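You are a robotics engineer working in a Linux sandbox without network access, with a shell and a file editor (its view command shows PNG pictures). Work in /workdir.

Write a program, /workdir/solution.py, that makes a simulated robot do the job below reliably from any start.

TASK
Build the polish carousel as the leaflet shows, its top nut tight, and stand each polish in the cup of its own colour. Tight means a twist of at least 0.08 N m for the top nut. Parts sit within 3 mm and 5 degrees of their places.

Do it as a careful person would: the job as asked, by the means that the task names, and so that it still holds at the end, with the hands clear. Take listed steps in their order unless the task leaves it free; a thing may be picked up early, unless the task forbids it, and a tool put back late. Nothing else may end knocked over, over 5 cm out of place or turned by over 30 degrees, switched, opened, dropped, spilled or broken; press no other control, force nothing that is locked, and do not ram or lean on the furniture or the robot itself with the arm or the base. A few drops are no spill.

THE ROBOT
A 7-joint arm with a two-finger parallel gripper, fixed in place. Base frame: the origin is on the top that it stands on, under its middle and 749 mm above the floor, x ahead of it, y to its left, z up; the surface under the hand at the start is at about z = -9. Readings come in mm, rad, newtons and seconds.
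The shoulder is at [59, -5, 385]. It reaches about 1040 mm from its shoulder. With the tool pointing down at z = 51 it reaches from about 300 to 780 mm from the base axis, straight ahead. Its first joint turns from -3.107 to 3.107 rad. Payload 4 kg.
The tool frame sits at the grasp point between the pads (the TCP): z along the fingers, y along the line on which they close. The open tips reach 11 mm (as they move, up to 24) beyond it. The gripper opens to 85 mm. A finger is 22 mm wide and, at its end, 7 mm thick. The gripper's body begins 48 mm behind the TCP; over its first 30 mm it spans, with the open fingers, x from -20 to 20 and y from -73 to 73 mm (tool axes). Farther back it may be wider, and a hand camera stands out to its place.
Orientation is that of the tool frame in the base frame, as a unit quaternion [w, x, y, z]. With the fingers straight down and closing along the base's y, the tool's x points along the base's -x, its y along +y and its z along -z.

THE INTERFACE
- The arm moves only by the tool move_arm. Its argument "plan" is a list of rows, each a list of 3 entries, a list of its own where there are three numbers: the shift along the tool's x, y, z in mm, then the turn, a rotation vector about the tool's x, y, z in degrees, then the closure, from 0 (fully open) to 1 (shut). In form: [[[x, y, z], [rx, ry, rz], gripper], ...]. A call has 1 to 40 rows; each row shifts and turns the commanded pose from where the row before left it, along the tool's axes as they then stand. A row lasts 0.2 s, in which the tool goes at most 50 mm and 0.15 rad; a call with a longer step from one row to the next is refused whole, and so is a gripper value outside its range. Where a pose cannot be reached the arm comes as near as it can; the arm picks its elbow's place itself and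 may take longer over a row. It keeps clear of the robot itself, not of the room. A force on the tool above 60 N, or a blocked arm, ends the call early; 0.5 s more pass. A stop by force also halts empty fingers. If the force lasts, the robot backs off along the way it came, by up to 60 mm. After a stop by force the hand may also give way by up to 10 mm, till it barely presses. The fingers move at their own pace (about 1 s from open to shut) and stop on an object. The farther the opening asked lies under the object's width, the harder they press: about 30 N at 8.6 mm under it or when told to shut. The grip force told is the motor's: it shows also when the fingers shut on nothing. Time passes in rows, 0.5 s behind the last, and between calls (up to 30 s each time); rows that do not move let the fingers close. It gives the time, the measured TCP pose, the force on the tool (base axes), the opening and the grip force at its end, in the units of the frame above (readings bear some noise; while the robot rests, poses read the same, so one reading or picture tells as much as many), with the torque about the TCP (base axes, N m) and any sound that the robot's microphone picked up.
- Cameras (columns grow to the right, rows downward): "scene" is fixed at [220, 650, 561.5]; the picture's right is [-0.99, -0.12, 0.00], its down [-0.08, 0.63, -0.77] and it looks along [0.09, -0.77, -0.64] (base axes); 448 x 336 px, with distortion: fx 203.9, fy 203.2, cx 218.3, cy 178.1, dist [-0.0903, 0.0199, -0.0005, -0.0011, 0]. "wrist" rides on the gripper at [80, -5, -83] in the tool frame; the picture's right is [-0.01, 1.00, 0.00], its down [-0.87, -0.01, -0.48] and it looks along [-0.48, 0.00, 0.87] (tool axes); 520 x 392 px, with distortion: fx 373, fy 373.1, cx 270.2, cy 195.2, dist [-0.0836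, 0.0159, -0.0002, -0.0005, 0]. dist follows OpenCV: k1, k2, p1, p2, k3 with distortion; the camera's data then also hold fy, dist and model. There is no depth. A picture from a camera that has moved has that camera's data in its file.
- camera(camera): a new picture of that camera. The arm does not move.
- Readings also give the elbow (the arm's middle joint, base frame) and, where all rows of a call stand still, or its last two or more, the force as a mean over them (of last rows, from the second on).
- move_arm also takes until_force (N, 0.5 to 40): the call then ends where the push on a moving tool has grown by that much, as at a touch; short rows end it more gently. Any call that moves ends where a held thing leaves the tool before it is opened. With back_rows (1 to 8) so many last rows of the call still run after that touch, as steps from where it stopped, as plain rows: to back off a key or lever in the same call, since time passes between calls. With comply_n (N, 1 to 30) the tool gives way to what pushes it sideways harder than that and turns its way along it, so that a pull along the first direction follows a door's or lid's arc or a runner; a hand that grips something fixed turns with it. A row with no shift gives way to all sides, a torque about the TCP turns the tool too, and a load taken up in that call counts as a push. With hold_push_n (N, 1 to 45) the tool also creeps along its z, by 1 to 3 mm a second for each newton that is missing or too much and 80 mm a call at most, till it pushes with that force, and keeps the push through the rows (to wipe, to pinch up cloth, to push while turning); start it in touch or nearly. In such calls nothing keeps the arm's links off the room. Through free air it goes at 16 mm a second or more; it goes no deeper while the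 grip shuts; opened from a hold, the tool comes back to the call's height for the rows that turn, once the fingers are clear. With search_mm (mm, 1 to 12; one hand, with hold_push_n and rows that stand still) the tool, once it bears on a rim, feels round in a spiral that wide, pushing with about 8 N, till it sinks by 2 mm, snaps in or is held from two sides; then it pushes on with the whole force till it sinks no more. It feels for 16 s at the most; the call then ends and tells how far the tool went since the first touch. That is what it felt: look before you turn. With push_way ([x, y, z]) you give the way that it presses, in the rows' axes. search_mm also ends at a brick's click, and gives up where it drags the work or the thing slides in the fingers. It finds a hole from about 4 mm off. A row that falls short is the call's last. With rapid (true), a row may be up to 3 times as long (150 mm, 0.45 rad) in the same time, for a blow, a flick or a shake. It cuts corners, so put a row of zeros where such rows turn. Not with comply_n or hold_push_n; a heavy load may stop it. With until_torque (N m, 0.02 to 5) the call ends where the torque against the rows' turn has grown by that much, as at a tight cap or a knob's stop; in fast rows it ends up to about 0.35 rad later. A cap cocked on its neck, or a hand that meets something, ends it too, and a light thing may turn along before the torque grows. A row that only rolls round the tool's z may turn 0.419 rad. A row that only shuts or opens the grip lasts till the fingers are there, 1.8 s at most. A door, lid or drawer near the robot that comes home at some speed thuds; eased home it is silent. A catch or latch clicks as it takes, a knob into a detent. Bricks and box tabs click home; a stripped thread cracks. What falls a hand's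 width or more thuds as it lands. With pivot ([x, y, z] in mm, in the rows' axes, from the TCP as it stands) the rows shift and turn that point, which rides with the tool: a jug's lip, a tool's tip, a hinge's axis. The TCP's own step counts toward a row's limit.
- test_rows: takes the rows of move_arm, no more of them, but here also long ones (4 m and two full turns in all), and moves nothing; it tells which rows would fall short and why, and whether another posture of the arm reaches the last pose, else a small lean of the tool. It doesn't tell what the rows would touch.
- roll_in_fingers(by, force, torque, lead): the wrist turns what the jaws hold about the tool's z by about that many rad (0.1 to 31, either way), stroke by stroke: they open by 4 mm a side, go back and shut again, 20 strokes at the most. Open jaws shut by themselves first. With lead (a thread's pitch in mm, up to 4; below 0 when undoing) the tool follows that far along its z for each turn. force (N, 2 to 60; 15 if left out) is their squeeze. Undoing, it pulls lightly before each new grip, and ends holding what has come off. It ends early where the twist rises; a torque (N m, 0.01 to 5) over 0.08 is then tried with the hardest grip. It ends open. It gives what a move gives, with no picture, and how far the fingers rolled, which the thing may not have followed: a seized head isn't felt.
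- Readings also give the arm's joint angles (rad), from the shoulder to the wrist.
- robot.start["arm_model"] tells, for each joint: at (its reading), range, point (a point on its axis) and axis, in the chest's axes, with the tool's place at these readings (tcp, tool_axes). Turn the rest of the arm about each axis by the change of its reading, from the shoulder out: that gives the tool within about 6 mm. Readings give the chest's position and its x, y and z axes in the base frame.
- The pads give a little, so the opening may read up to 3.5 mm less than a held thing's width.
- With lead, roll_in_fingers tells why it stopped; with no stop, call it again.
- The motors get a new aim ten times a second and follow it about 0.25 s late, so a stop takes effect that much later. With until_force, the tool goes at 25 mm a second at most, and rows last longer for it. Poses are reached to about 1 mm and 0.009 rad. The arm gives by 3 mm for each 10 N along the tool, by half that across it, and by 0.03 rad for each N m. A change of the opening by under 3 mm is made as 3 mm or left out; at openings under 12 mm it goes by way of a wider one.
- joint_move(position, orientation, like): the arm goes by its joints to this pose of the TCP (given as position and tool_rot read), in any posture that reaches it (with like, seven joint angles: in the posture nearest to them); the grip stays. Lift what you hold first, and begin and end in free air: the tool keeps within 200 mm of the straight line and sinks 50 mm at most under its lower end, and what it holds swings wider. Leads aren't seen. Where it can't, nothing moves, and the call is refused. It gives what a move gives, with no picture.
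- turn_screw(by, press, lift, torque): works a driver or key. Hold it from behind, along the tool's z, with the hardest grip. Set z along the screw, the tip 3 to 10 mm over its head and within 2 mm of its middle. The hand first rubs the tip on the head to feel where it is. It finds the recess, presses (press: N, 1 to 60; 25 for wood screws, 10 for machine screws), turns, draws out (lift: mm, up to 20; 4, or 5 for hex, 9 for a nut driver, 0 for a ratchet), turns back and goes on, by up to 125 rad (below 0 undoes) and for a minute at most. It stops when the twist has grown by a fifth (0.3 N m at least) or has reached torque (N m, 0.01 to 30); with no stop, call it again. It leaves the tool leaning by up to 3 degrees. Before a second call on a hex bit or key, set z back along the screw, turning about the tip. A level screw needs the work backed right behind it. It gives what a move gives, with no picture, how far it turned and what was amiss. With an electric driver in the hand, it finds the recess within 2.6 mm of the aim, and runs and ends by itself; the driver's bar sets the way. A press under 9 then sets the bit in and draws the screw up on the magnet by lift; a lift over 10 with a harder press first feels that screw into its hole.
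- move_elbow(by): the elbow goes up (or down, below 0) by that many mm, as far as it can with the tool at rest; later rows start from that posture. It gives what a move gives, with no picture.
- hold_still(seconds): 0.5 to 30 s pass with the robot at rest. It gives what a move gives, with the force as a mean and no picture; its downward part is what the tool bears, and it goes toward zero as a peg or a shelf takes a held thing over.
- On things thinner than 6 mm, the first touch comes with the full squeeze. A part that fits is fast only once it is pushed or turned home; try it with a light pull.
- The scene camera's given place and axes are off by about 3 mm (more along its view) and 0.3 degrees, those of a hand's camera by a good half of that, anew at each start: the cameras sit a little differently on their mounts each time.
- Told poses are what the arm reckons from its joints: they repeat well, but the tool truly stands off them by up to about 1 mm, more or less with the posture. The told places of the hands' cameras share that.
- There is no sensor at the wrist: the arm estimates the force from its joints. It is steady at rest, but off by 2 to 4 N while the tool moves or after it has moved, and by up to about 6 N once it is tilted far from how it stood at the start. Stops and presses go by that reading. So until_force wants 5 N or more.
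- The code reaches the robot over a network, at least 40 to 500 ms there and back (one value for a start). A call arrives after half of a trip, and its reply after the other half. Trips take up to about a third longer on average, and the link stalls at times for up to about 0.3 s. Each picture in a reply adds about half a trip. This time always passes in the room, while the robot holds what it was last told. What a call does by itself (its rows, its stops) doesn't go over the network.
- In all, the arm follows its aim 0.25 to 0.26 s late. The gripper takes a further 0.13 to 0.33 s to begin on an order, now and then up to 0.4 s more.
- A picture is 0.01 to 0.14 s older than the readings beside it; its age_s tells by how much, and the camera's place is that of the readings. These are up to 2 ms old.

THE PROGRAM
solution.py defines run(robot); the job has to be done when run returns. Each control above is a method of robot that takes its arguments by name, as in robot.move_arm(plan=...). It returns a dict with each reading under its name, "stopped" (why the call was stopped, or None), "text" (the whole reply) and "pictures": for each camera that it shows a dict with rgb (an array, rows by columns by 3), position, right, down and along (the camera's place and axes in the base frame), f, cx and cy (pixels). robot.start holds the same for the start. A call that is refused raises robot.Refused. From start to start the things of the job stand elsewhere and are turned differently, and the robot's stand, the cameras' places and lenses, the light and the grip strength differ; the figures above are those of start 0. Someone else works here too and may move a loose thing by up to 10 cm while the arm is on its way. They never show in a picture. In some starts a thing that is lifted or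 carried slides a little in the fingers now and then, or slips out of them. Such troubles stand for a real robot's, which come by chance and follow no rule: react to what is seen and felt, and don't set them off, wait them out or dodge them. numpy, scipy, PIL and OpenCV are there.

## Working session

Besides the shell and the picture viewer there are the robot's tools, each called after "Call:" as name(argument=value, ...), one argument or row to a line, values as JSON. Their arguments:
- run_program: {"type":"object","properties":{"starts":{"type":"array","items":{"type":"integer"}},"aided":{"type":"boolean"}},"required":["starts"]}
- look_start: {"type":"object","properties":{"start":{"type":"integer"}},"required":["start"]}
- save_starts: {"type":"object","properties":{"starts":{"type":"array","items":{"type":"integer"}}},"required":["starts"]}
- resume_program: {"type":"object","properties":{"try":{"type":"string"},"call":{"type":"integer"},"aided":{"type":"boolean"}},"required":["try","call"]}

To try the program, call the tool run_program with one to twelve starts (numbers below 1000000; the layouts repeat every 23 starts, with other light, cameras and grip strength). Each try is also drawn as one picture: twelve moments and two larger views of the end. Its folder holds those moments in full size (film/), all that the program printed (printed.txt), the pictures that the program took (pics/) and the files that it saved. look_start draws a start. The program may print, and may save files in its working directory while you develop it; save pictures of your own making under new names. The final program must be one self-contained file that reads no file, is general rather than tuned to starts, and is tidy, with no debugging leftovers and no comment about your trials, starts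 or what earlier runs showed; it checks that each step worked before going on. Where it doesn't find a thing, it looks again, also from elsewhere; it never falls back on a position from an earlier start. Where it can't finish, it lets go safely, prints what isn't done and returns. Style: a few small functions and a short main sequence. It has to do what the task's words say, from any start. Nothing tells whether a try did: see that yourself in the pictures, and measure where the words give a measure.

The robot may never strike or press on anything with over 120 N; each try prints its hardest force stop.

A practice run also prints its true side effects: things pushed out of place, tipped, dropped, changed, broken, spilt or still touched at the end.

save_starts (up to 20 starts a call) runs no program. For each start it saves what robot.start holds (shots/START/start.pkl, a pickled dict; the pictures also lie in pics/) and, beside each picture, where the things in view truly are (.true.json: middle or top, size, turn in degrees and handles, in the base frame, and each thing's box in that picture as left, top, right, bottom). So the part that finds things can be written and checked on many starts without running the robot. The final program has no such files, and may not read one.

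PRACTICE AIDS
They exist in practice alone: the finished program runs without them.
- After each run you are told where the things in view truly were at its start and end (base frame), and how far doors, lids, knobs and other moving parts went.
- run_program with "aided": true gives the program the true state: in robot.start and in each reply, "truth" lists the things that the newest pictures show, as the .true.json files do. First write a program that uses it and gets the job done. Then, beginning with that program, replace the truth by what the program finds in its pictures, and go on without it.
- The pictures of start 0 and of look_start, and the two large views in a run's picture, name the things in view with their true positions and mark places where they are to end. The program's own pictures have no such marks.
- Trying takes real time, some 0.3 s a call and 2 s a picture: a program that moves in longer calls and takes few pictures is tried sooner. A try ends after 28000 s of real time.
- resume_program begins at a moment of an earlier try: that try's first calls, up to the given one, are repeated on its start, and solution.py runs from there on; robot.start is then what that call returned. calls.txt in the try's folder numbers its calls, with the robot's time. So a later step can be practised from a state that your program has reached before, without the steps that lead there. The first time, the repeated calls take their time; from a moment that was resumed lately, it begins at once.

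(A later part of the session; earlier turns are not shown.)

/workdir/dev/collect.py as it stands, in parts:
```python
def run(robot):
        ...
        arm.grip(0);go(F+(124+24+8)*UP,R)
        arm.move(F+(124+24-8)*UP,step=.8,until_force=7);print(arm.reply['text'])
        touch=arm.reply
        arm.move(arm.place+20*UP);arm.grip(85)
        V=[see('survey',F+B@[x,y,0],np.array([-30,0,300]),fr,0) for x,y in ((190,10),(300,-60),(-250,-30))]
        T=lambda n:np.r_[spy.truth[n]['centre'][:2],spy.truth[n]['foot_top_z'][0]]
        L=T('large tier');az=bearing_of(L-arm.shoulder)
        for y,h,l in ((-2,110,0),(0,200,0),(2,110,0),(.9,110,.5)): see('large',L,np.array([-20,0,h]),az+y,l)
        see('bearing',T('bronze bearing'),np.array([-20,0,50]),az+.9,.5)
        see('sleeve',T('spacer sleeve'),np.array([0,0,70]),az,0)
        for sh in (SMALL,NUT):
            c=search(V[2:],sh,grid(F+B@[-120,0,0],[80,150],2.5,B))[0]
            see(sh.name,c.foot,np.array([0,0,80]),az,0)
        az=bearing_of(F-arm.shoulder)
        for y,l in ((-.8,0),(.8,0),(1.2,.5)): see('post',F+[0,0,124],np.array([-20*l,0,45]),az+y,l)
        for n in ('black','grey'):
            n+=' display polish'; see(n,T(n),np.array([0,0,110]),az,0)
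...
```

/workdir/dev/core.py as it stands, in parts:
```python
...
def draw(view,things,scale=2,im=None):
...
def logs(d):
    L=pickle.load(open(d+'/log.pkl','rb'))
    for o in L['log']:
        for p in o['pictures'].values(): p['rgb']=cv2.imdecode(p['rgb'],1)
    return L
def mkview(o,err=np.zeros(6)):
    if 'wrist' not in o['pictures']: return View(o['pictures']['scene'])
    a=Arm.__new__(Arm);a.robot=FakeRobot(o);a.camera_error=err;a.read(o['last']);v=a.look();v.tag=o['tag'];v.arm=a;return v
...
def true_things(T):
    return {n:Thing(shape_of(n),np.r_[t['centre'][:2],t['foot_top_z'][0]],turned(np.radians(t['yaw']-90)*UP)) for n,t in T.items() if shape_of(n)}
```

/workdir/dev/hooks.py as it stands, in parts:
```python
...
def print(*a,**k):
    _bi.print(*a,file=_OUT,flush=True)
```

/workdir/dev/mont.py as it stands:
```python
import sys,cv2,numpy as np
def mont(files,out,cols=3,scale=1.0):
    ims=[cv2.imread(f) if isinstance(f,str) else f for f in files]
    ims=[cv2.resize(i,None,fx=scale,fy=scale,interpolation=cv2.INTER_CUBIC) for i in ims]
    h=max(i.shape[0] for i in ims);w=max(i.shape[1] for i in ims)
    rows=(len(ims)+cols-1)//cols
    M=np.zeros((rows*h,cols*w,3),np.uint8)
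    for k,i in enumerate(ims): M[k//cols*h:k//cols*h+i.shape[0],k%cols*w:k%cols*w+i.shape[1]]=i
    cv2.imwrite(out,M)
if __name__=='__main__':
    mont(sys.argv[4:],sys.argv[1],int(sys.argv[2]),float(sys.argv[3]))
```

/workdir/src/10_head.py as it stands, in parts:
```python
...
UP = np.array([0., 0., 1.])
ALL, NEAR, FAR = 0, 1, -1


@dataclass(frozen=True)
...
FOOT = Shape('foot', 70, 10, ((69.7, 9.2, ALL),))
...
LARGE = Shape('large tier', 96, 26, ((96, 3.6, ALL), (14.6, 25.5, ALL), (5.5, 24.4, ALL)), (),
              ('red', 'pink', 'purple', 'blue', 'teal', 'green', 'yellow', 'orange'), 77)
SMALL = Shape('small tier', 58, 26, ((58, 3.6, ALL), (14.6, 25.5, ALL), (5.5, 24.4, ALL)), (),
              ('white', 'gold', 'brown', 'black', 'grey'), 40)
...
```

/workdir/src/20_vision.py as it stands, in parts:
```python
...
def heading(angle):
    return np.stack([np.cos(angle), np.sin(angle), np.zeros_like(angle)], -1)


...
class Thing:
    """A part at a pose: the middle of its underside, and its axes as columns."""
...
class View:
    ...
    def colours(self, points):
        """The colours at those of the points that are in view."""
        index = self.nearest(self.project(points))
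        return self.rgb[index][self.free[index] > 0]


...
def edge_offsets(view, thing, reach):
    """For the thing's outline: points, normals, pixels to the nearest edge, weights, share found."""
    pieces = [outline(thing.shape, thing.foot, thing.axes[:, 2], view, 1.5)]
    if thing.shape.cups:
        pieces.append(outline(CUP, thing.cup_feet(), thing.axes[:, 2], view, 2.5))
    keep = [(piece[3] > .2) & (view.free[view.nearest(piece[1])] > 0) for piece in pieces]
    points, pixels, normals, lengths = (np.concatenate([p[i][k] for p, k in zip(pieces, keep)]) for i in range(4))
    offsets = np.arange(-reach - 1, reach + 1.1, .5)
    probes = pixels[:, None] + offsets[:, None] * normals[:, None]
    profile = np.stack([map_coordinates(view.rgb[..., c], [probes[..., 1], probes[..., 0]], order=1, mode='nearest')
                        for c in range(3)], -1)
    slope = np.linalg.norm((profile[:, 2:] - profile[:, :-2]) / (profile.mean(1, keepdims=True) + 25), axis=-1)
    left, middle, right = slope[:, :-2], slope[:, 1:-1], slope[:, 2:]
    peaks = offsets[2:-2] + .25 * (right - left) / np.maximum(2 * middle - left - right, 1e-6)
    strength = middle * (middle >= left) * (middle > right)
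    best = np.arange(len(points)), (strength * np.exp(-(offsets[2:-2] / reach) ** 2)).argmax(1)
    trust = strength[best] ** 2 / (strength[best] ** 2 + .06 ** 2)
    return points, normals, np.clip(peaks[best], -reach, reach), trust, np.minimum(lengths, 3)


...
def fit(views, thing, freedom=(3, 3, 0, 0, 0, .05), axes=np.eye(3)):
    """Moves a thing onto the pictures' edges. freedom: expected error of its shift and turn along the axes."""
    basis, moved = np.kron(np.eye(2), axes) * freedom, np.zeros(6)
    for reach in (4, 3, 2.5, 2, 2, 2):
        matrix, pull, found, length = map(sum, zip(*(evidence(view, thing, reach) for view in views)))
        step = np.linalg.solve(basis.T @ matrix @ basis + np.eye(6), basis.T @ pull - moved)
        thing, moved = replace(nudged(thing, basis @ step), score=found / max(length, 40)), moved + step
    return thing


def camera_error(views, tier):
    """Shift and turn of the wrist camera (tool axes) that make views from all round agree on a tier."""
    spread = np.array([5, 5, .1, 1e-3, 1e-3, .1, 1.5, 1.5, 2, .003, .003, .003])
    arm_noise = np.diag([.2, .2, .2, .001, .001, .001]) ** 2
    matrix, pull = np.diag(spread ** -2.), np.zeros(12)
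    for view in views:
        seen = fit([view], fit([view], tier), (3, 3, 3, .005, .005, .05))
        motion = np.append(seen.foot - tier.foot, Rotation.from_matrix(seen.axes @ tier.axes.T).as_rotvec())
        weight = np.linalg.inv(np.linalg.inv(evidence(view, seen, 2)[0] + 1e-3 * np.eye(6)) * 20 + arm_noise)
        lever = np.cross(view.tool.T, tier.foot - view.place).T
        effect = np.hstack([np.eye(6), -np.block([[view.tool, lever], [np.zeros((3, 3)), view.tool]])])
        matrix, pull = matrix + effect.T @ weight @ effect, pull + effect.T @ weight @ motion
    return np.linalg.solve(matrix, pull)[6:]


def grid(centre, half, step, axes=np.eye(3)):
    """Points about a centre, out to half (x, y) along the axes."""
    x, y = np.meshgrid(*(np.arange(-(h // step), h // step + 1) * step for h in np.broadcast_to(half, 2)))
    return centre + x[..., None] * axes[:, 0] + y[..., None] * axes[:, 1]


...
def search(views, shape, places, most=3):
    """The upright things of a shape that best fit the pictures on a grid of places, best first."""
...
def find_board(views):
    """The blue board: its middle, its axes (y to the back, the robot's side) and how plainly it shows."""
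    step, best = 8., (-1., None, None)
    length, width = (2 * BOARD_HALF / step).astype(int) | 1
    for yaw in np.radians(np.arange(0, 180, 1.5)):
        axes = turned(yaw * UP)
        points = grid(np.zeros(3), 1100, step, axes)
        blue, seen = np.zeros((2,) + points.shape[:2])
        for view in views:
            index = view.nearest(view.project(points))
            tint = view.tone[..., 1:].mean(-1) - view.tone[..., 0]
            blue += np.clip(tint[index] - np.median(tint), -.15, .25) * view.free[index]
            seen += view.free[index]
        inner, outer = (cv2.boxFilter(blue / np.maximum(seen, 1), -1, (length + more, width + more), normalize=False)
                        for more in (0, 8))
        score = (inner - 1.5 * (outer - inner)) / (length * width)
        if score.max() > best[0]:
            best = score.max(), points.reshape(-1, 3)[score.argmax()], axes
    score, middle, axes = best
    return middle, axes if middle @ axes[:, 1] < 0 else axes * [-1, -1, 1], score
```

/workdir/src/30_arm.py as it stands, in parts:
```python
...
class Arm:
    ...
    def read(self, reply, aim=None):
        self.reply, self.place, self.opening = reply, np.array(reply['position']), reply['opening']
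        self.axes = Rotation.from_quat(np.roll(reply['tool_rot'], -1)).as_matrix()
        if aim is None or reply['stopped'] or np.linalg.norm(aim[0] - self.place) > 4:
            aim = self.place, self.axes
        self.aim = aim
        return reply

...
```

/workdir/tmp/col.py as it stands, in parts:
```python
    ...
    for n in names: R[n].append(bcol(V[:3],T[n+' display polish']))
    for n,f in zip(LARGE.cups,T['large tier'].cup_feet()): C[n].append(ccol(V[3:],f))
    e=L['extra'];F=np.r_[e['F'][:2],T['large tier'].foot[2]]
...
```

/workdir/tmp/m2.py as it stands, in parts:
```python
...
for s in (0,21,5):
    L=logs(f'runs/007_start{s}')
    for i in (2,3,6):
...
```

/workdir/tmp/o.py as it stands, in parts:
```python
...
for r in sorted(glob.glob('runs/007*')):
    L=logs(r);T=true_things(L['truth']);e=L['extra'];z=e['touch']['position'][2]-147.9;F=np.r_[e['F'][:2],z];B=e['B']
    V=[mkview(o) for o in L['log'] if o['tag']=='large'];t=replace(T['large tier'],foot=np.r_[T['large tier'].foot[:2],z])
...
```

View /workdir/tmp/a.png

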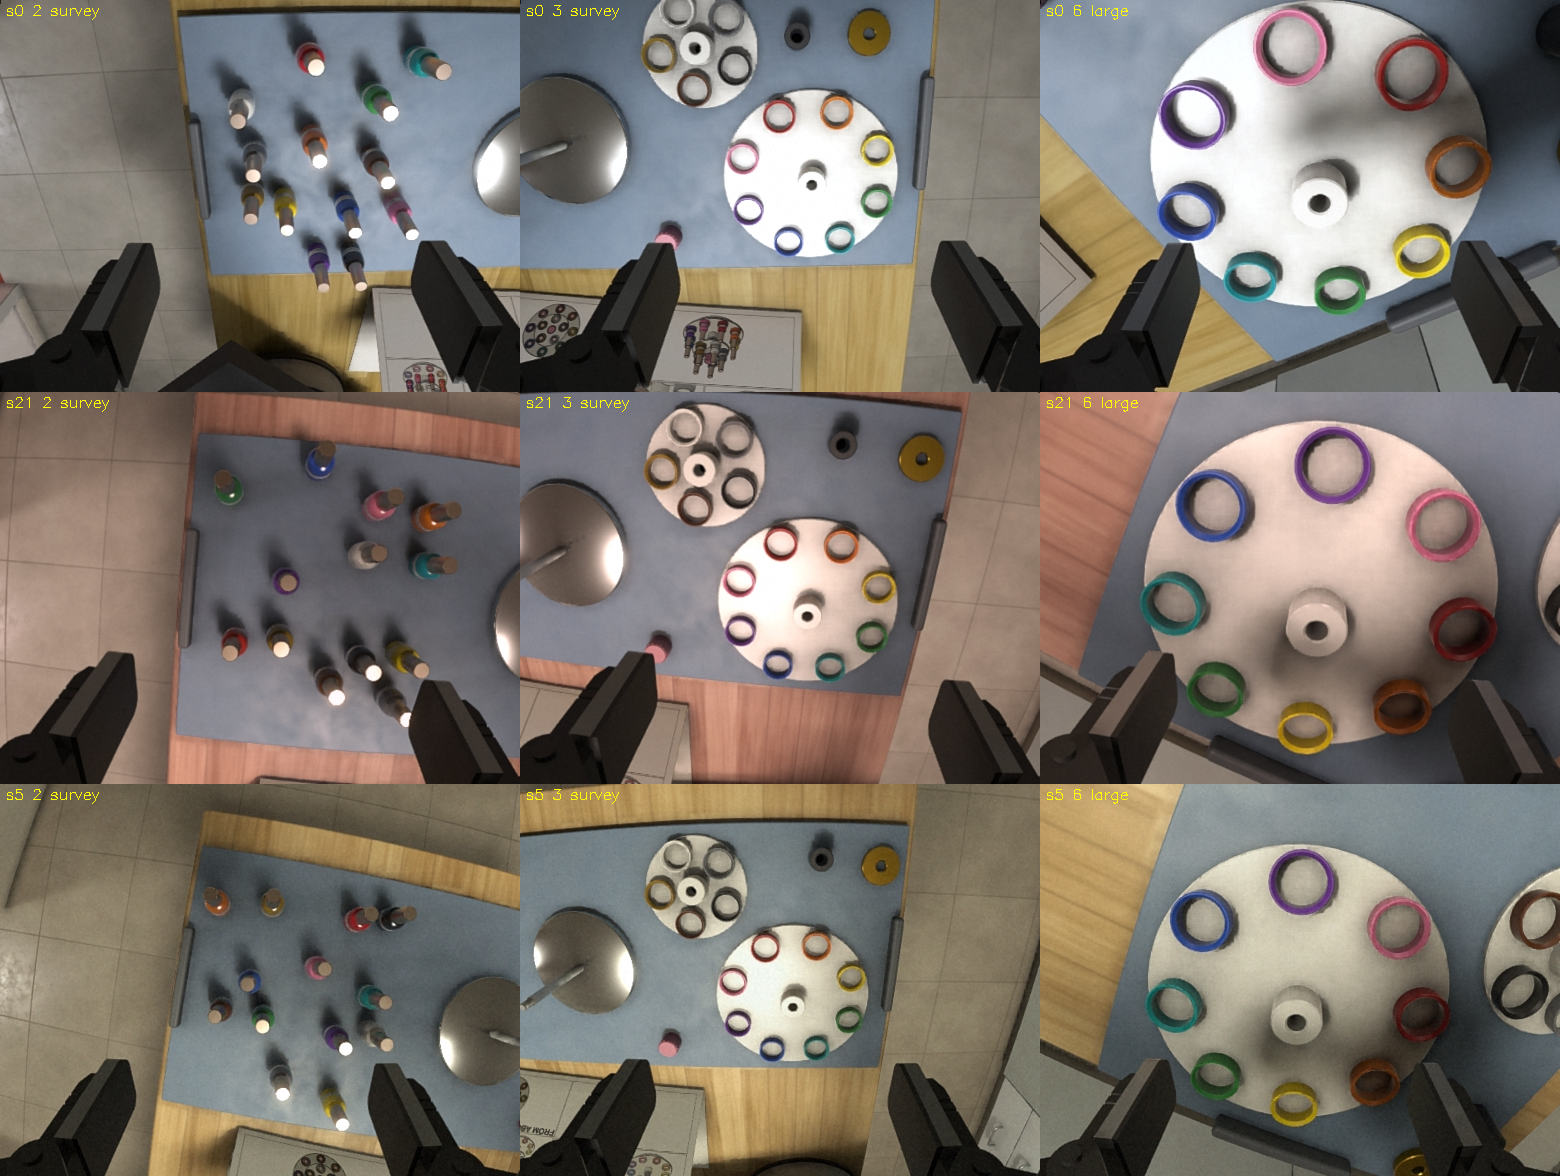

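```bash
cd /workdir && cat > tmp/cal.py <<'E'
import sys;sys.path.insert(0,'dev')
from core import *
np.set_printoptions(precision=2,suppress=True,linewidth=170)
def in_view(view,t):
    return len(view.colours(t.foot+t.shape.radius*heading(np.arange(20)*np.pi/10)))/20
def camera_error(views, things, prior, zs):
    S=np.array([1.5,1.5,2,.002,.002,.002])
    effects, gaps = [np.diag(1/S)], [-prior/S];sc=[]
    for thing in things:
        seen=[(v,t) for v in views if in_view(v,thing)>.7 for t in search([v],thing.shape,grid(thing.foot,8,.5),1)]
        seen=[(v,t) for v,t in seen if t.score>.3]
        if len(seen)<2: continue
        E=[];sc.append(np.array([t.score for v,t in seen]))
        for v,t in seen:
            ray=t.foot+8*UP-v.place
            E.append(-(np.eye(3)-np.outer(ray/ray[2],UP))[:2]@np.hstack([v.tool,np.cross(v.tool.T,ray).T]))
        P=np.array([t.foot[:2] for v,t in seen]);E=np.array(E)
        effects+=list((E-E.mean(0))/.3);gaps+=list((P-P.mean(0))/.3)
    A,b=np.vstack(effects),np.concatenate(gaps)
    x=np.linalg.lstsq(A,b,rcond=None)[0]
    return x+prior,len(b),np.std((A@x-b)[6:]*.3).round(2),np.sqrt(np.diag(np.linalg.inv(A.T@A)))[:3],sc[0]
ref={0:[-1.97,-.46,-.95,-.12,-.12,-.15],16:[-2.3,.37,2.39,.02,-.03,.14],19:[-1.87,-1.06,.78,.12,.03,-.14],21:[-1.24,-1.09,-2.16,-.16,-.02,-.05],5:[-1.74,.7,-.97,-.08,-.08,-.03],7:[-.7,-.88,-2.78,-.11,-.03,-.02]}
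for s in ref:
    L=logs(f'runs/007_start{s}');T=true_things(L['truth']);V=[mkview(o) for o in L['log']];e=L['extra'];z=e['touch']['position'][2]-147.9
    F=np.r_[e['F'][:2],z]
    th=[replace(T[n],foot=np.r_[T[n].foot[:2],z]) for n in ('large tier','bronze bearing')]+[Thing(FOOT,F,np.eye(3)),search(V[3:4],SMALL,grid(F+e['B']@[-150,-80,0],60,2.5))[0]]
    print(s,np.array(ref[s]))
    for n in (8,15):
        x=np.zeros(6)
        for it in range(2):
            x,*r=camera_error([mkview(o,x) for o in L['log'][:n]],th,x,0);print('  ',np.r_[x[:3],np.degrees(x[3:])],*r)
E
python tmp/cal.py
```

```text
0 [-1.97 -0.46 -0.95 -0.12 -0.12 -0.15]
   [-3.45  0.14  0.56 -0.05 -0.14 -0.05] 30 0.25 [0.33 0.31 0.37] [0.57 0.38 0.49 0.31 0.66]
   [-3.66  0.07  0.84 -0.05 -0.14 -0.06] 24 0.26 [0.38 0.34 0.38] [0.53 0.36 0.47 0.34]
   [-3.61  0.09 -0.99 -0.07  0.03 -0.08] 42 0.46 [0.28 0.22 0.24] [0.57 0.38 0.49 0.31 0.66]
   [-3.21 -0.2  -0.98 -0.09 -0.04 -0.09] 40 0.34 [0.29 0.22 0.25] [0.59 0.58 0.57 0.48 0.54]
16 [-2.3   0.37  2.39  0.02 -0.03  0.14]
   [-2.75  0.27  2.7   0.05 -0.02  0.09] 20 0.14 [0.52 0.45 0.72] [0.54 0.3  0.48]
   [-2.57  0.54  3.28  0.07 -0.07  0.16] 24 0.19 [0.41 0.35 0.68] [0.54 0.57 0.53 0.54 0.47]
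   [-3.26  0.66  2.06  0.11  0.11  0.16] 34 0.18 [0.35 0.27 0.28] [0.54 0.3  0.48]
   [-2.69  0.99  2.08  0.11  0.03  0.28] 38 0.3 [0.3  0.24 0.28] [0.55 0.64 0.55 0.59 0.54]
19 [-1.87 -1.06  0.78  0.12  0.03 -0.14]
   [-2.36 -1.21  1.46  0.09  0.05 -0.15] 36 0.15 [0.29 0.29 0.32] [0.66 0.58 0.64 0.53 0.52]
   [-2.03 -1.04  1.29  0.13  0.03 -0.14] 36 0.12 [0.29 0.29 0.32] [0.62 0.68 0.61 0.59 0.55]
   [-2.2  -1.    0.43  0.16  0.13 -0.16] 48 0.27 [0.25 0.21 0.21] [0.66 0.58 0.64 0.53 0.52]
   [-2.05 -0.95  0.49  0.15  0.1  -0.16] 48 0.22 [0.25 0.21 0.21] [0.65 0.72 0.65 0.65 0.67]
21 [-1.24 -1.09 -2.16 -0.16 -0.02 -0.05]
   [-2.72 -0.51  1.29 -0.08  0.01  0.01] 22 0.23 [0.35 0.31 0.38] [0.61 0.33 0.48 0.35 0.57]
   [ 0.02  0.06  2.07 -0.02 -0.09  0.01] 16 0.17 [1.5  1.5  0.41] [0.54 0.37]
   [-2.15 -1.02 -0.39 -0.14  0.04 -0.02] 40 0.46 [0.27 0.22 0.26] [0.61 0.33 0.48 0.35 0.57]
   [-2.18 -1.1  -0.3  -0.17  0.02 -0.05] 40 0.4 [0.27 0.22 0.26] [0.62 0.37 0.52 0.4  0.46]
5 [-1.74  0.7  -0.97 -0.08 -0.08 -0.03]
   [-2.3   0.77  0.24 -0.06 -0.07 -0.06] 28 0.41 [0.31 0.28 0.26] [0.61 0.5  0.57 0.63 0.69]
   [-2.32  0.78  0.3  -0.05 -0.07 -0.07] 28 0.44 [0.31 0.28 0.26] [0.62 0.48 0.56 0.6  0.52]
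   [-2.15  0.55  0.08 -0.13 -0.1  -0.07] 46 0.38 [0.25 0.2  0.2 ] [0.61 0.5  0.57 0.63 0.69]
   [-2.03  0.55  0.04 -0.11 -0.11 -0.06] 46 0.41 [0.25 0.2  0.2 ] [0.63 0.53 0.58 0.64 0.56]
7 [-0.7  -0.88 -2.78 -0.11 -0.03 -0.02]
   [-0.37 -0.62 -2.75 -0.02 -0.04  0.02] 18 0.1 [0.53 0.39 0.8 ] [0.53 0.32 0.45 0.42]
   [-1.25 -0.36 -1.06 -0.03 -0.04  0.05] 20 0.2 [0.51 0.36 0.79] [0.65 0.59 0.63 0.61 0.57]
   [-1.11 -1.33 -2.31 -0.15  0.04 -0.03] 34 0.3 [0.36 0.27 0.4 ] [0.53 0.32 0.45 0.42]
   [-1.09 -0.74 -1.95 -0.09  0.01  0.05] 36 0.29 [0.34 0.25 0.39] [0.63 0.7  0.64 0.63 0.63]
```

```bash
cd /workdir && cat > tmp/o2.py <<'E'
import sys;sys.path.insert(0,'dev')
from core import *
np.set_printoptions(precision=2,suppress=True,linewidth=170)
ref={0:[-1.97,-.46,-.95,-.12,-.12,-.15],16:[-2.3,.37,2.39,.02,-.03,.14],19:[-1.87,-1.06,.78,.12,.03,-.14],21:[-1.24,-1.09,-2.16,-.16,-.02,-.05],5:[-1.74,.7,-.97,-.08,-.08,-.03],7:[-.7,-.88,-2.78,-.11,-.03,-.02]}
ims=[]
for s in ref:
    L=logs(f'runs/007_start{s}');T=true_things(L['truth']);e=L['extra'];z=e['touch']['position'][2]-147.9
    x=np.r_[ref[s][:3],np.radians(ref[s][3:])]
    t0=T['large tier'];print(s,'z touch',round(z,1),'truth',t0.foot)
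    t0=replace(t0,foot=np.r_[t0.foot[:2],z])
    for i in (3,4,5,6,7):
        v=mkview(L['log'][i],x);t=fit([v],fit([v],t0));u=fit([v],t,(3,3,3,0,0,.05));print('  ',i,t.foot-t0.foot,round(t.score,2),u.foot-t0.foot,round(u.score,2))
        if s==21 and i in(4,6): ims.append(draw(v,[t],2)[:,150:950])
mont(ims,'tmp/a.png',2)
E
python tmp/o2.py
```

```text
0 z touch 3.5 truth [ 684. -102.    3.]
   3 [-0.09  0.21  0.  ] 0.63 [-0.36 -0.18 -1.52] 0.66
   4 [-0.82 -0.84  0.  ] 0.65 [-0.74 -0.67 -0.53] 0.71
   5 [ 0.01 -0.05  0.  ] 0.61 [-0.28  0.   -0.91] 0.64
   6 [-0.76  0.78  0.  ] 0.55 [-0.62  0.46 -0.84] 0.67
   7 [0.38 0.66 0.  ] 0.66 [ 0.41  0.68 -0.4 ] 0.67
16 z touch 5.8 truth [ 651. -118.    6.]
   3 [-0.69 -1.01  0.  ] 0.55 [-0.94 -1.27 -1.22] 0.56
   4 [-0.58 -0.7   0.  ] 0.64 [-0.52 -0.64 -0.28] 0.66
   5 [-0.32 -0.87  0.  ] 0.55 [-0.52 -0.81 -0.68] 0.56
   6 [-0.6  -0.54  0.  ] 0.59 [-0.57 -0.64 -0.27] 0.6
   7 [-0.78 -0.76  0.  ] 0.56 [-0.74 -0.75 -0.57] 0.6
19 z touch 8.0 truth [ -51. -651.    8.]
   3 [-0.2   0.46  0.  ] 0.65 [-0.54  0.68 -1.36] 0.66
   4 [0.07 0.53 0.  ] 0.74 [0.04 0.55 0.14] 0.74
   5 [0.1  0.59 0.  ] 0.65 [ 0.11  0.65 -0.5 ] 0.66
   6 [-0.03  0.67  0.  ] 0.65 [-0.02  0.68  0.04] 0.65
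   7 [-0.08  0.43  0.  ] 0.65 [-0.07  0.4  -0.32] 0.66
21 z touch 6.3 truth [425. -37.   7.]
   3 [-0.94  0.79  0.  ] 0.69 [-1.15  0.81 -0.44] 0.69
   4 [-0.24  0.83  0.  ] 0.62 [-0.29  0.75  0.29] 0.64
   5 [-0.81  0.71  0.  ] 0.65 [-0.79  0.71  0.04] 0.65
   6 [-0.55  0.57  0.  ] 0.63 [-0.59  0.68  0.45] 0.67
   7 [-0.21  1.2   0.  ] 0.63 [-0.25  1.19  0.47] 0.67
5 z touch 7.2 truth [432. -63.   7.]
   3 [0.47 0.44 0.  ] 0.66 [-0.41  0.63 -1.76] 0.69
   4 [ 0.07 -0.12  0.  ] 0.65 [ 0.08 -0.11 -0.05] 0.65
   5 [-0.06 -0.02  0.  ] 0.65 [-0.24  0.02 -0.55] 0.66
   6 [-0.32  0.    0.  ] 0.67 [-0.33  0.12  0.42] 0.7
   7 [-0.09  0.09  0.  ] 0.7 [-0.09  0.09 -0.08] 0.7
7 z touch 3.6 truth [ 648. -145.    4.]
   3 [-1.24  0.36  0.  ] 0.65 [-1.38  0.18 -0.77] 0.65
   4 [-1.22  0.66  0.  ] 0.6 [-1.38  0.49  0.78] 0.72
   5 [-1.57  0.55  0.  ] 0.64 [-1.54  0.54  0.13] 0.64
   6 [-1.29 -0.1   0.  ] 0.61 [-1.33  0.02  0.4 ] 0.65
   7 [-1.22  0.84  0.  ] 0.59 [-1.26  0.81  0.47] 0.63
```

View /workdir/tmp/a.png

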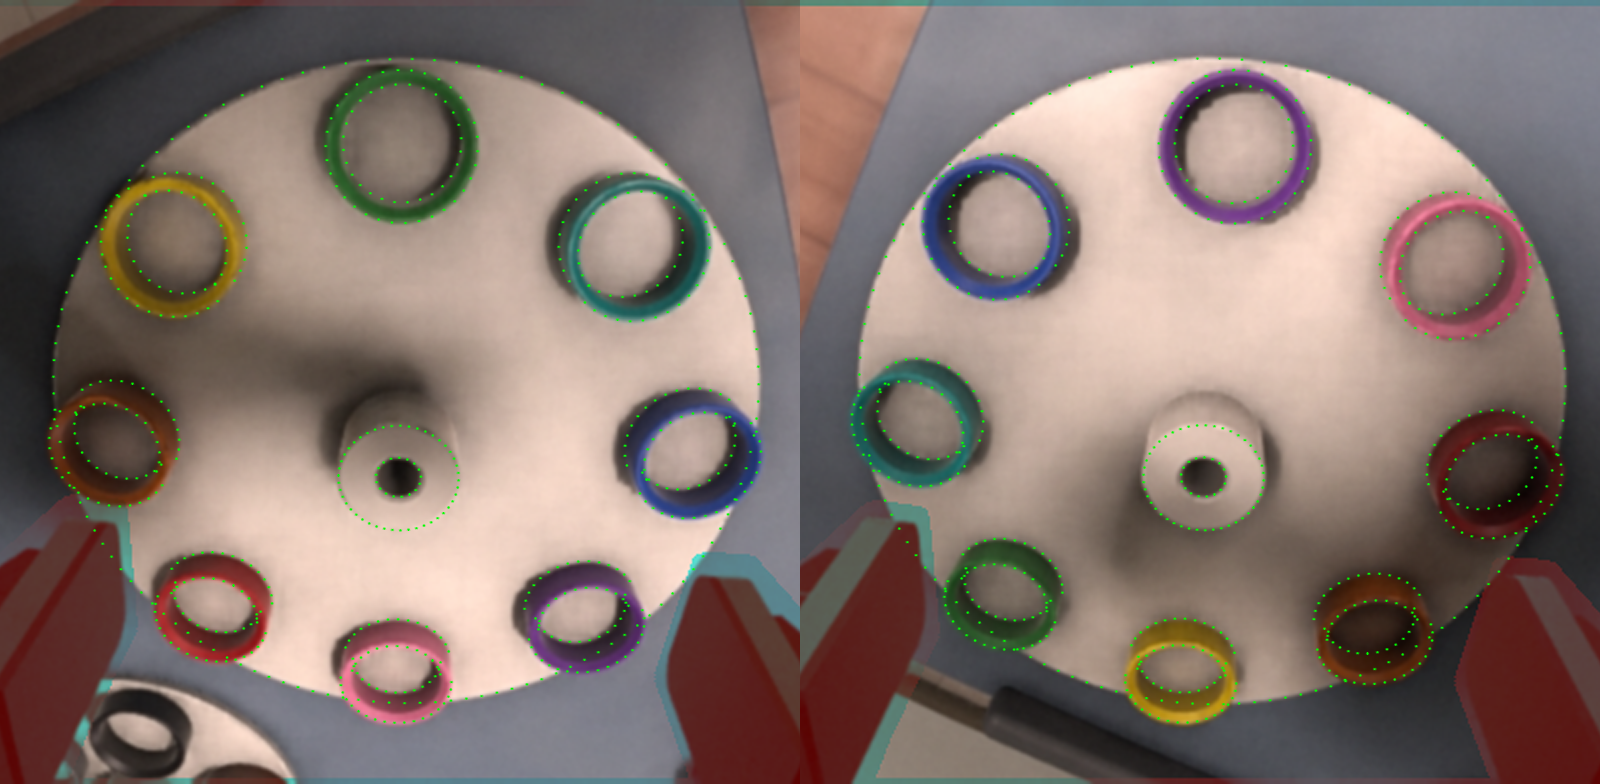

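```bash
cd /workdir && python - <<'E'
import re
s=open('src/20_vision.py').read()
s=s.replace('''    for reach in (4, 3, 2.5, 2, 2, 2):
''','''    widest = np.clip(4 * views[0].focal[0] / np.linalg.norm(views[0].place - thing.foot), 4, 8)
    for reach in np.append(np.round(2 * np.geomspace(widest, 2, 6)) / 2, (2, 2)):
''')
s=s.replace("seen = fit([view], fit([view], tier), (3, 3, 3, .005, .005, .05))","seen = fit([view], fit([view], tier, UPRIGHT), UPRIGHT)")
s=s.replace("spread = np.array([5, 5, .1, 1e-3, 1e-3, .1, 1.5, 1.5, 2, .003, .003, .003])","spread = np.array([5, 5, .2, 1e-3, 1e-3, .1, 1.5, 1.5, 2, .002, .002, .002])")
s=s.replace("arm_noise = np.diag([.2, .2, .2, .001, .001, .001]) ** 2","arm_noise = np.diag([.2, .2, .5, .01, .01, .002]) ** 2")
open('src/20_vision.py','w').write(s)
s=open('src/10_head.py').read()
s=s.replace("ALL, NEAR, FAR = 0, 1, -1\n","ALL, NEAR, FAR = 0, 1, -1\nUPRIGHT = (3, 3, 3, 0, 0, .05)\n")
open('src/10_head.py','w').write(s)
E
cat > tmp/cal.py <<'E'
import sys;sys.path.insert(0,'dev')
from core import *
np.set_printoptions(precision=2,suppress=True,linewidth=170)
ref={0:[-1.97,-.46,-.95,-.12,-.12,-.15],16:[-2.3,.37,2.39,.02,-.03,.14],19:[-1.87,-1.06,.78,.12,.03,-.14],21:[-1.24,-1.09,-2.16,-.16,-.02,-.05],5:[-1.74,.7,-.97,-.08,-.08,-.03],7:[-.7,-.88,-2.78,-.11,-.03,-.02]}
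for s in ref:
    L=logs(f'runs/007_start{s}');T=true_things(L['truth']);V=[mkview(o) for o in L['log']];e=L['extra'];z=e['touch']['position'][2]-147.9
    F=np.r_[e['F'][:2],z]
    t=search(V[3:4],LARGE,grid(F+e['B']@[-250,40,0],60,2.5))[0]
    print(s,np.array(ref[s]))
    for ix in ((3,4,5,6,7),(4,5,6),(4,6),(4,5,7)):
        x=camera_error([V[i] for i in ix],t);print('  ',np.r_[x[:3],np.degrees(x[3:])],np.array([fit([mkview(L['log'][i],x)],t).score for i in ix]))
E
python tmp/cal.py
```

```text
0 [-1.97 -0.46 -0.95 -0.12 -0.12 -0.15]
   [-0.65  0.9  -1.05  0.2  -0.1  -0.14] [0.62 0.17 0.59 0.44 0.65]
   [-0.09  2.11 -0.36  0.43 -0.23 -0.02] [0.16 0.54 0.46]
   [ 0.02  1.83 -0.38 -0.04  0.01 -0.02] [0.18 0.38]
   [ 0.    0.62 -0.28  0.29 -0.08 -0.02] [0.16 0.53 0.65]
16 [-2.3   0.37  2.39  0.02 -0.03  0.14]
   [-2.27  0.32  2.02  0.07 -0.    0.03] [0.55 0.66 0.56 0.6  0.6 ]
   [-2.23  0.11  1.93  0.02 -0.04 -0.  ] [0.65 0.56 0.59]
   [-2.24  0.08  2.   -0.   -0.03 -0.  ] [0.65 0.59]
   [-1.92  0.12  2.02  0.01 -0.08 -0.  ] [0.65 0.56 0.6 ]
19 [-1.87 -1.06  0.78  0.12  0.03 -0.14]
   [-1.82 -1.04  0.53  0.05  0.04  0.03] [0.65 0.71 0.65 0.64 0.66]
   [-1.62 -1.08  0.77  0.03 -0.02  0.01] [0.73 0.65 0.64]
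   [-1.63 -1.09  0.92  0.02 -0.03  0.01] [0.74 0.65]
   [-1.65 -1.24  0.56  0.01  0.    0.01] [0.7  0.65 0.65]
21 [-1.24 -1.09 -2.16 -0.16 -0.02 -0.05]
   [-1.51 -0.47 -2.33 -0.03  0.07 -0.05] [0.68 0.63 0.65 0.62 0.61]
   [-1.16 -0.27 -1.85  0.01 -0.    0.  ] [0.64 0.64 0.66]
   [-1.14 -0.27 -1.73  0.   -0.03  0.  ] [0.64 0.66]
   [-1.54 -0.31 -2.26  0.02  0.05 -0.  ] [0.63 0.64 0.62]
5 [-1.74  0.7  -0.97 -0.08 -0.08 -0.03]
   [ 0.23  2.59 -0.37  0.3  -0.19 -0.01] [0.65 0.2  0.63 0.31 0.66]
   [-0.01  3.03 -0.49  0.38 -0.11 -0.02] [0.2  0.62 0.31]
   [ 0.25  2.94 -0.67 -0.06  0.   -0.03] [0.18 0.71]
   [ 0.8   2.08 -0.55  0.26 -0.08 -0.02] [0.18 0.63 0.61]
7 [-0.7  -0.88 -2.78 -0.11 -0.03 -0.02]
   [-0.62 -0.44 -2.71 -0.02 -0.03 -0.01] [0.65 0.61 0.64 0.59 0.59]
   [-0.45 -0.55 -2.23 -0.04 -0.04  0.  ] [0.7  0.63 0.61]
   [-0.48 -0.5  -2.12  0.01 -0.02  0.  ] [0.71 0.53]
   [-1.04 -0.37 -2.5   0.02  0.02 -0.  ] [0.68 0.63 0.63]
```

```bash
cd /workdir && python - <<'E'
s=open('src/20_vision.py').read()
s=s.replace("seen = fit([view], fit([view], tier, UPRIGHT), UPRIGHT)","seen = best([fit([view], replace(tier, foot=foot), UPRIGHT) for foot in grid(tier.foot, 4, 4).reshape(-1, 3)])")
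s=s.replace("def camera_error(",'''def best(things):
    return max(things, key=lambda thing: thing.score)


def camera_error(''')
s=s.replace('''    best = np.arange(len(points)), (strength * np.exp(-(offsets[2:-2] / reach) ** 2)).argmax(1)
    trust = strength[best] ** 2 / (strength[best] ** 2 + .06 ** 2)
    return points, normals, np.clip(peaks[best], -reach, reach), trust, np.minimum(lengths, 3)''','''    edge = np.arange(len(points)), (strength * np.exp(-(offsets[2:-2] / reach) ** 2)).argmax(1)
    trust = strength[edge] ** 2 / (strength[edge] ** 2 + .06 ** 2)
    return points, normals, np.clip(peaks[edge], -reach, reach), trust, np.minimum(lengths, 3)''')
s=s.replace("step, best = 8.","step, plainest = 8.").replace("> best[0]:\n            best =","> plainest[0]:\n            plainest =").replace("axes = best\n","axes = plainest\n")
open('src/20_vision.py','w').write(s)
E
time python tmp/cal.py
```

```text
0 [-1.97 -0.46 -0.95 -0.12 -0.12 -0.15]
   [-2.98 -0.03 -2.18 -0.08  0.02 -0.03] [0.64 0.67 0.33 0.27 0.66]
   [-2.76  0.18 -1.84 -0.04 -0.02 -0.  ] [0.7  0.33 0.26]
   [-2.74  0.21 -1.72 -0.   -0.06 -0.  ] [0.71 0.26]
   [-2.98  0.13 -2.04 -0.04  0.01 -0.  ] [0.69 0.33 0.66]
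16 [-2.3   0.37  2.39  0.02 -0.03  0.14]
   [-2.27  0.32  2.01  0.07 -0.    0.03] [0.56 0.66 0.56 0.6  0.6 ]
   [-2.22  0.11  1.93  0.02 -0.04 -0.  ] [0.65 0.56 0.59]
   [-2.24  0.08  1.99 -0.   -0.03 -0.  ] [0.65 0.59]
   [-1.92  0.12  2.01  0.01 -0.08 -0.  ] [0.65 0.56 0.6 ]
19 [-1.87 -1.06  0.78  0.12  0.03 -0.14]
   [-1.82 -1.04  0.53  0.05  0.04  0.03] [0.65 0.71 0.65 0.64 0.66]
   [-1.62 -1.08  0.77  0.04 -0.02  0.01] [0.73 0.65 0.64]
   [-1.63 -1.09  0.92  0.02 -0.03  0.01] [0.74 0.65]
   [-1.65 -1.23  0.56  0.01  0.    0.01] [0.7  0.65 0.65]
21 [-1.24 -1.09 -2.16 -0.16 -0.02 -0.05]
   [-1.51 -0.47 -2.33 -0.03  0.07 -0.05] [0.68 0.63 0.65 0.62 0.61]
   [-1.16 -0.27 -1.85  0.01 -0.    0.  ] [0.64 0.64 0.66]
   [-1.14 -0.27 -1.73  0.   -0.03  0.  ] [0.64 0.66]
   [-1.54 -0.31 -2.26  0.02  0.05 -0.  ] [0.63 0.64 0.62]
5 [-1.74  0.7  -0.97 -0.08 -0.08 -0.03]
   [-1.74  0.77 -1.08 -0.09 -0.08 -0.07] [0.67 0.38 0.38 0.33 0.27]
   [-1.91  1.19 -1.03  0.   -0.03 -0.01] [0.29 0.5  0.34]
   [-1.92  1.16 -0.84 -0.02 -0.04 -0.01] [0.24 0.5 ]
   [-1.83  1.02 -1.25 -0.03 -0.03 -0.01] [0.38 0.5  0.27]
7 [-0.7  -0.88 -2.78 -0.11 -0.03 -0.02]
   [-0.62 -0.44 -2.7  -0.02 -0.03 -0.01] [0.65 0.62 0.64 0.59 0.59]
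   [-0.45 -0.56 -2.23 -0.04 -0.04  0.  ] [0.7  0.63 0.61]
   [-0.48 -0.5  -2.12  0.01 -0.02  0.  ] [0.71 0.53]
   [-1.04 -0.37 -2.49  0.02  0.02 -0.  ] [0.68 0.63 0.63]
real	0m25.092s
user	0m25.134s
sys	0m0.156s
```

```bash
cd /workdir && cat > tmp/o3.py <<'E'
import sys;sys.path.insert(0,'dev')
from core import *
ref={0:[-2.8,.1,-2,-.08,0,-.05],16:[-2.3,.37,2.39,.02,-.03,.14],19:[-1.87,-1.06,.78,.12,.03,-.14],21:[-1.24,-1.09,-2.16,-.16,-.02,-.05],5:[-1.74,.7,-.97,-.08,-.08,-.03],7:[-.7,-.88,-2.78,-.11,-.03,-.02]}
ims=[]
for s in ref:
    L=logs(f'runs/007_start{s}');ims.append(L['log'][16]['pictures']['wrist']['rgb'][:330,:,::-1])
mont(ims,'tmp/a.png',3)
E
python tmp/o3.py
```

```text
(no output)
```

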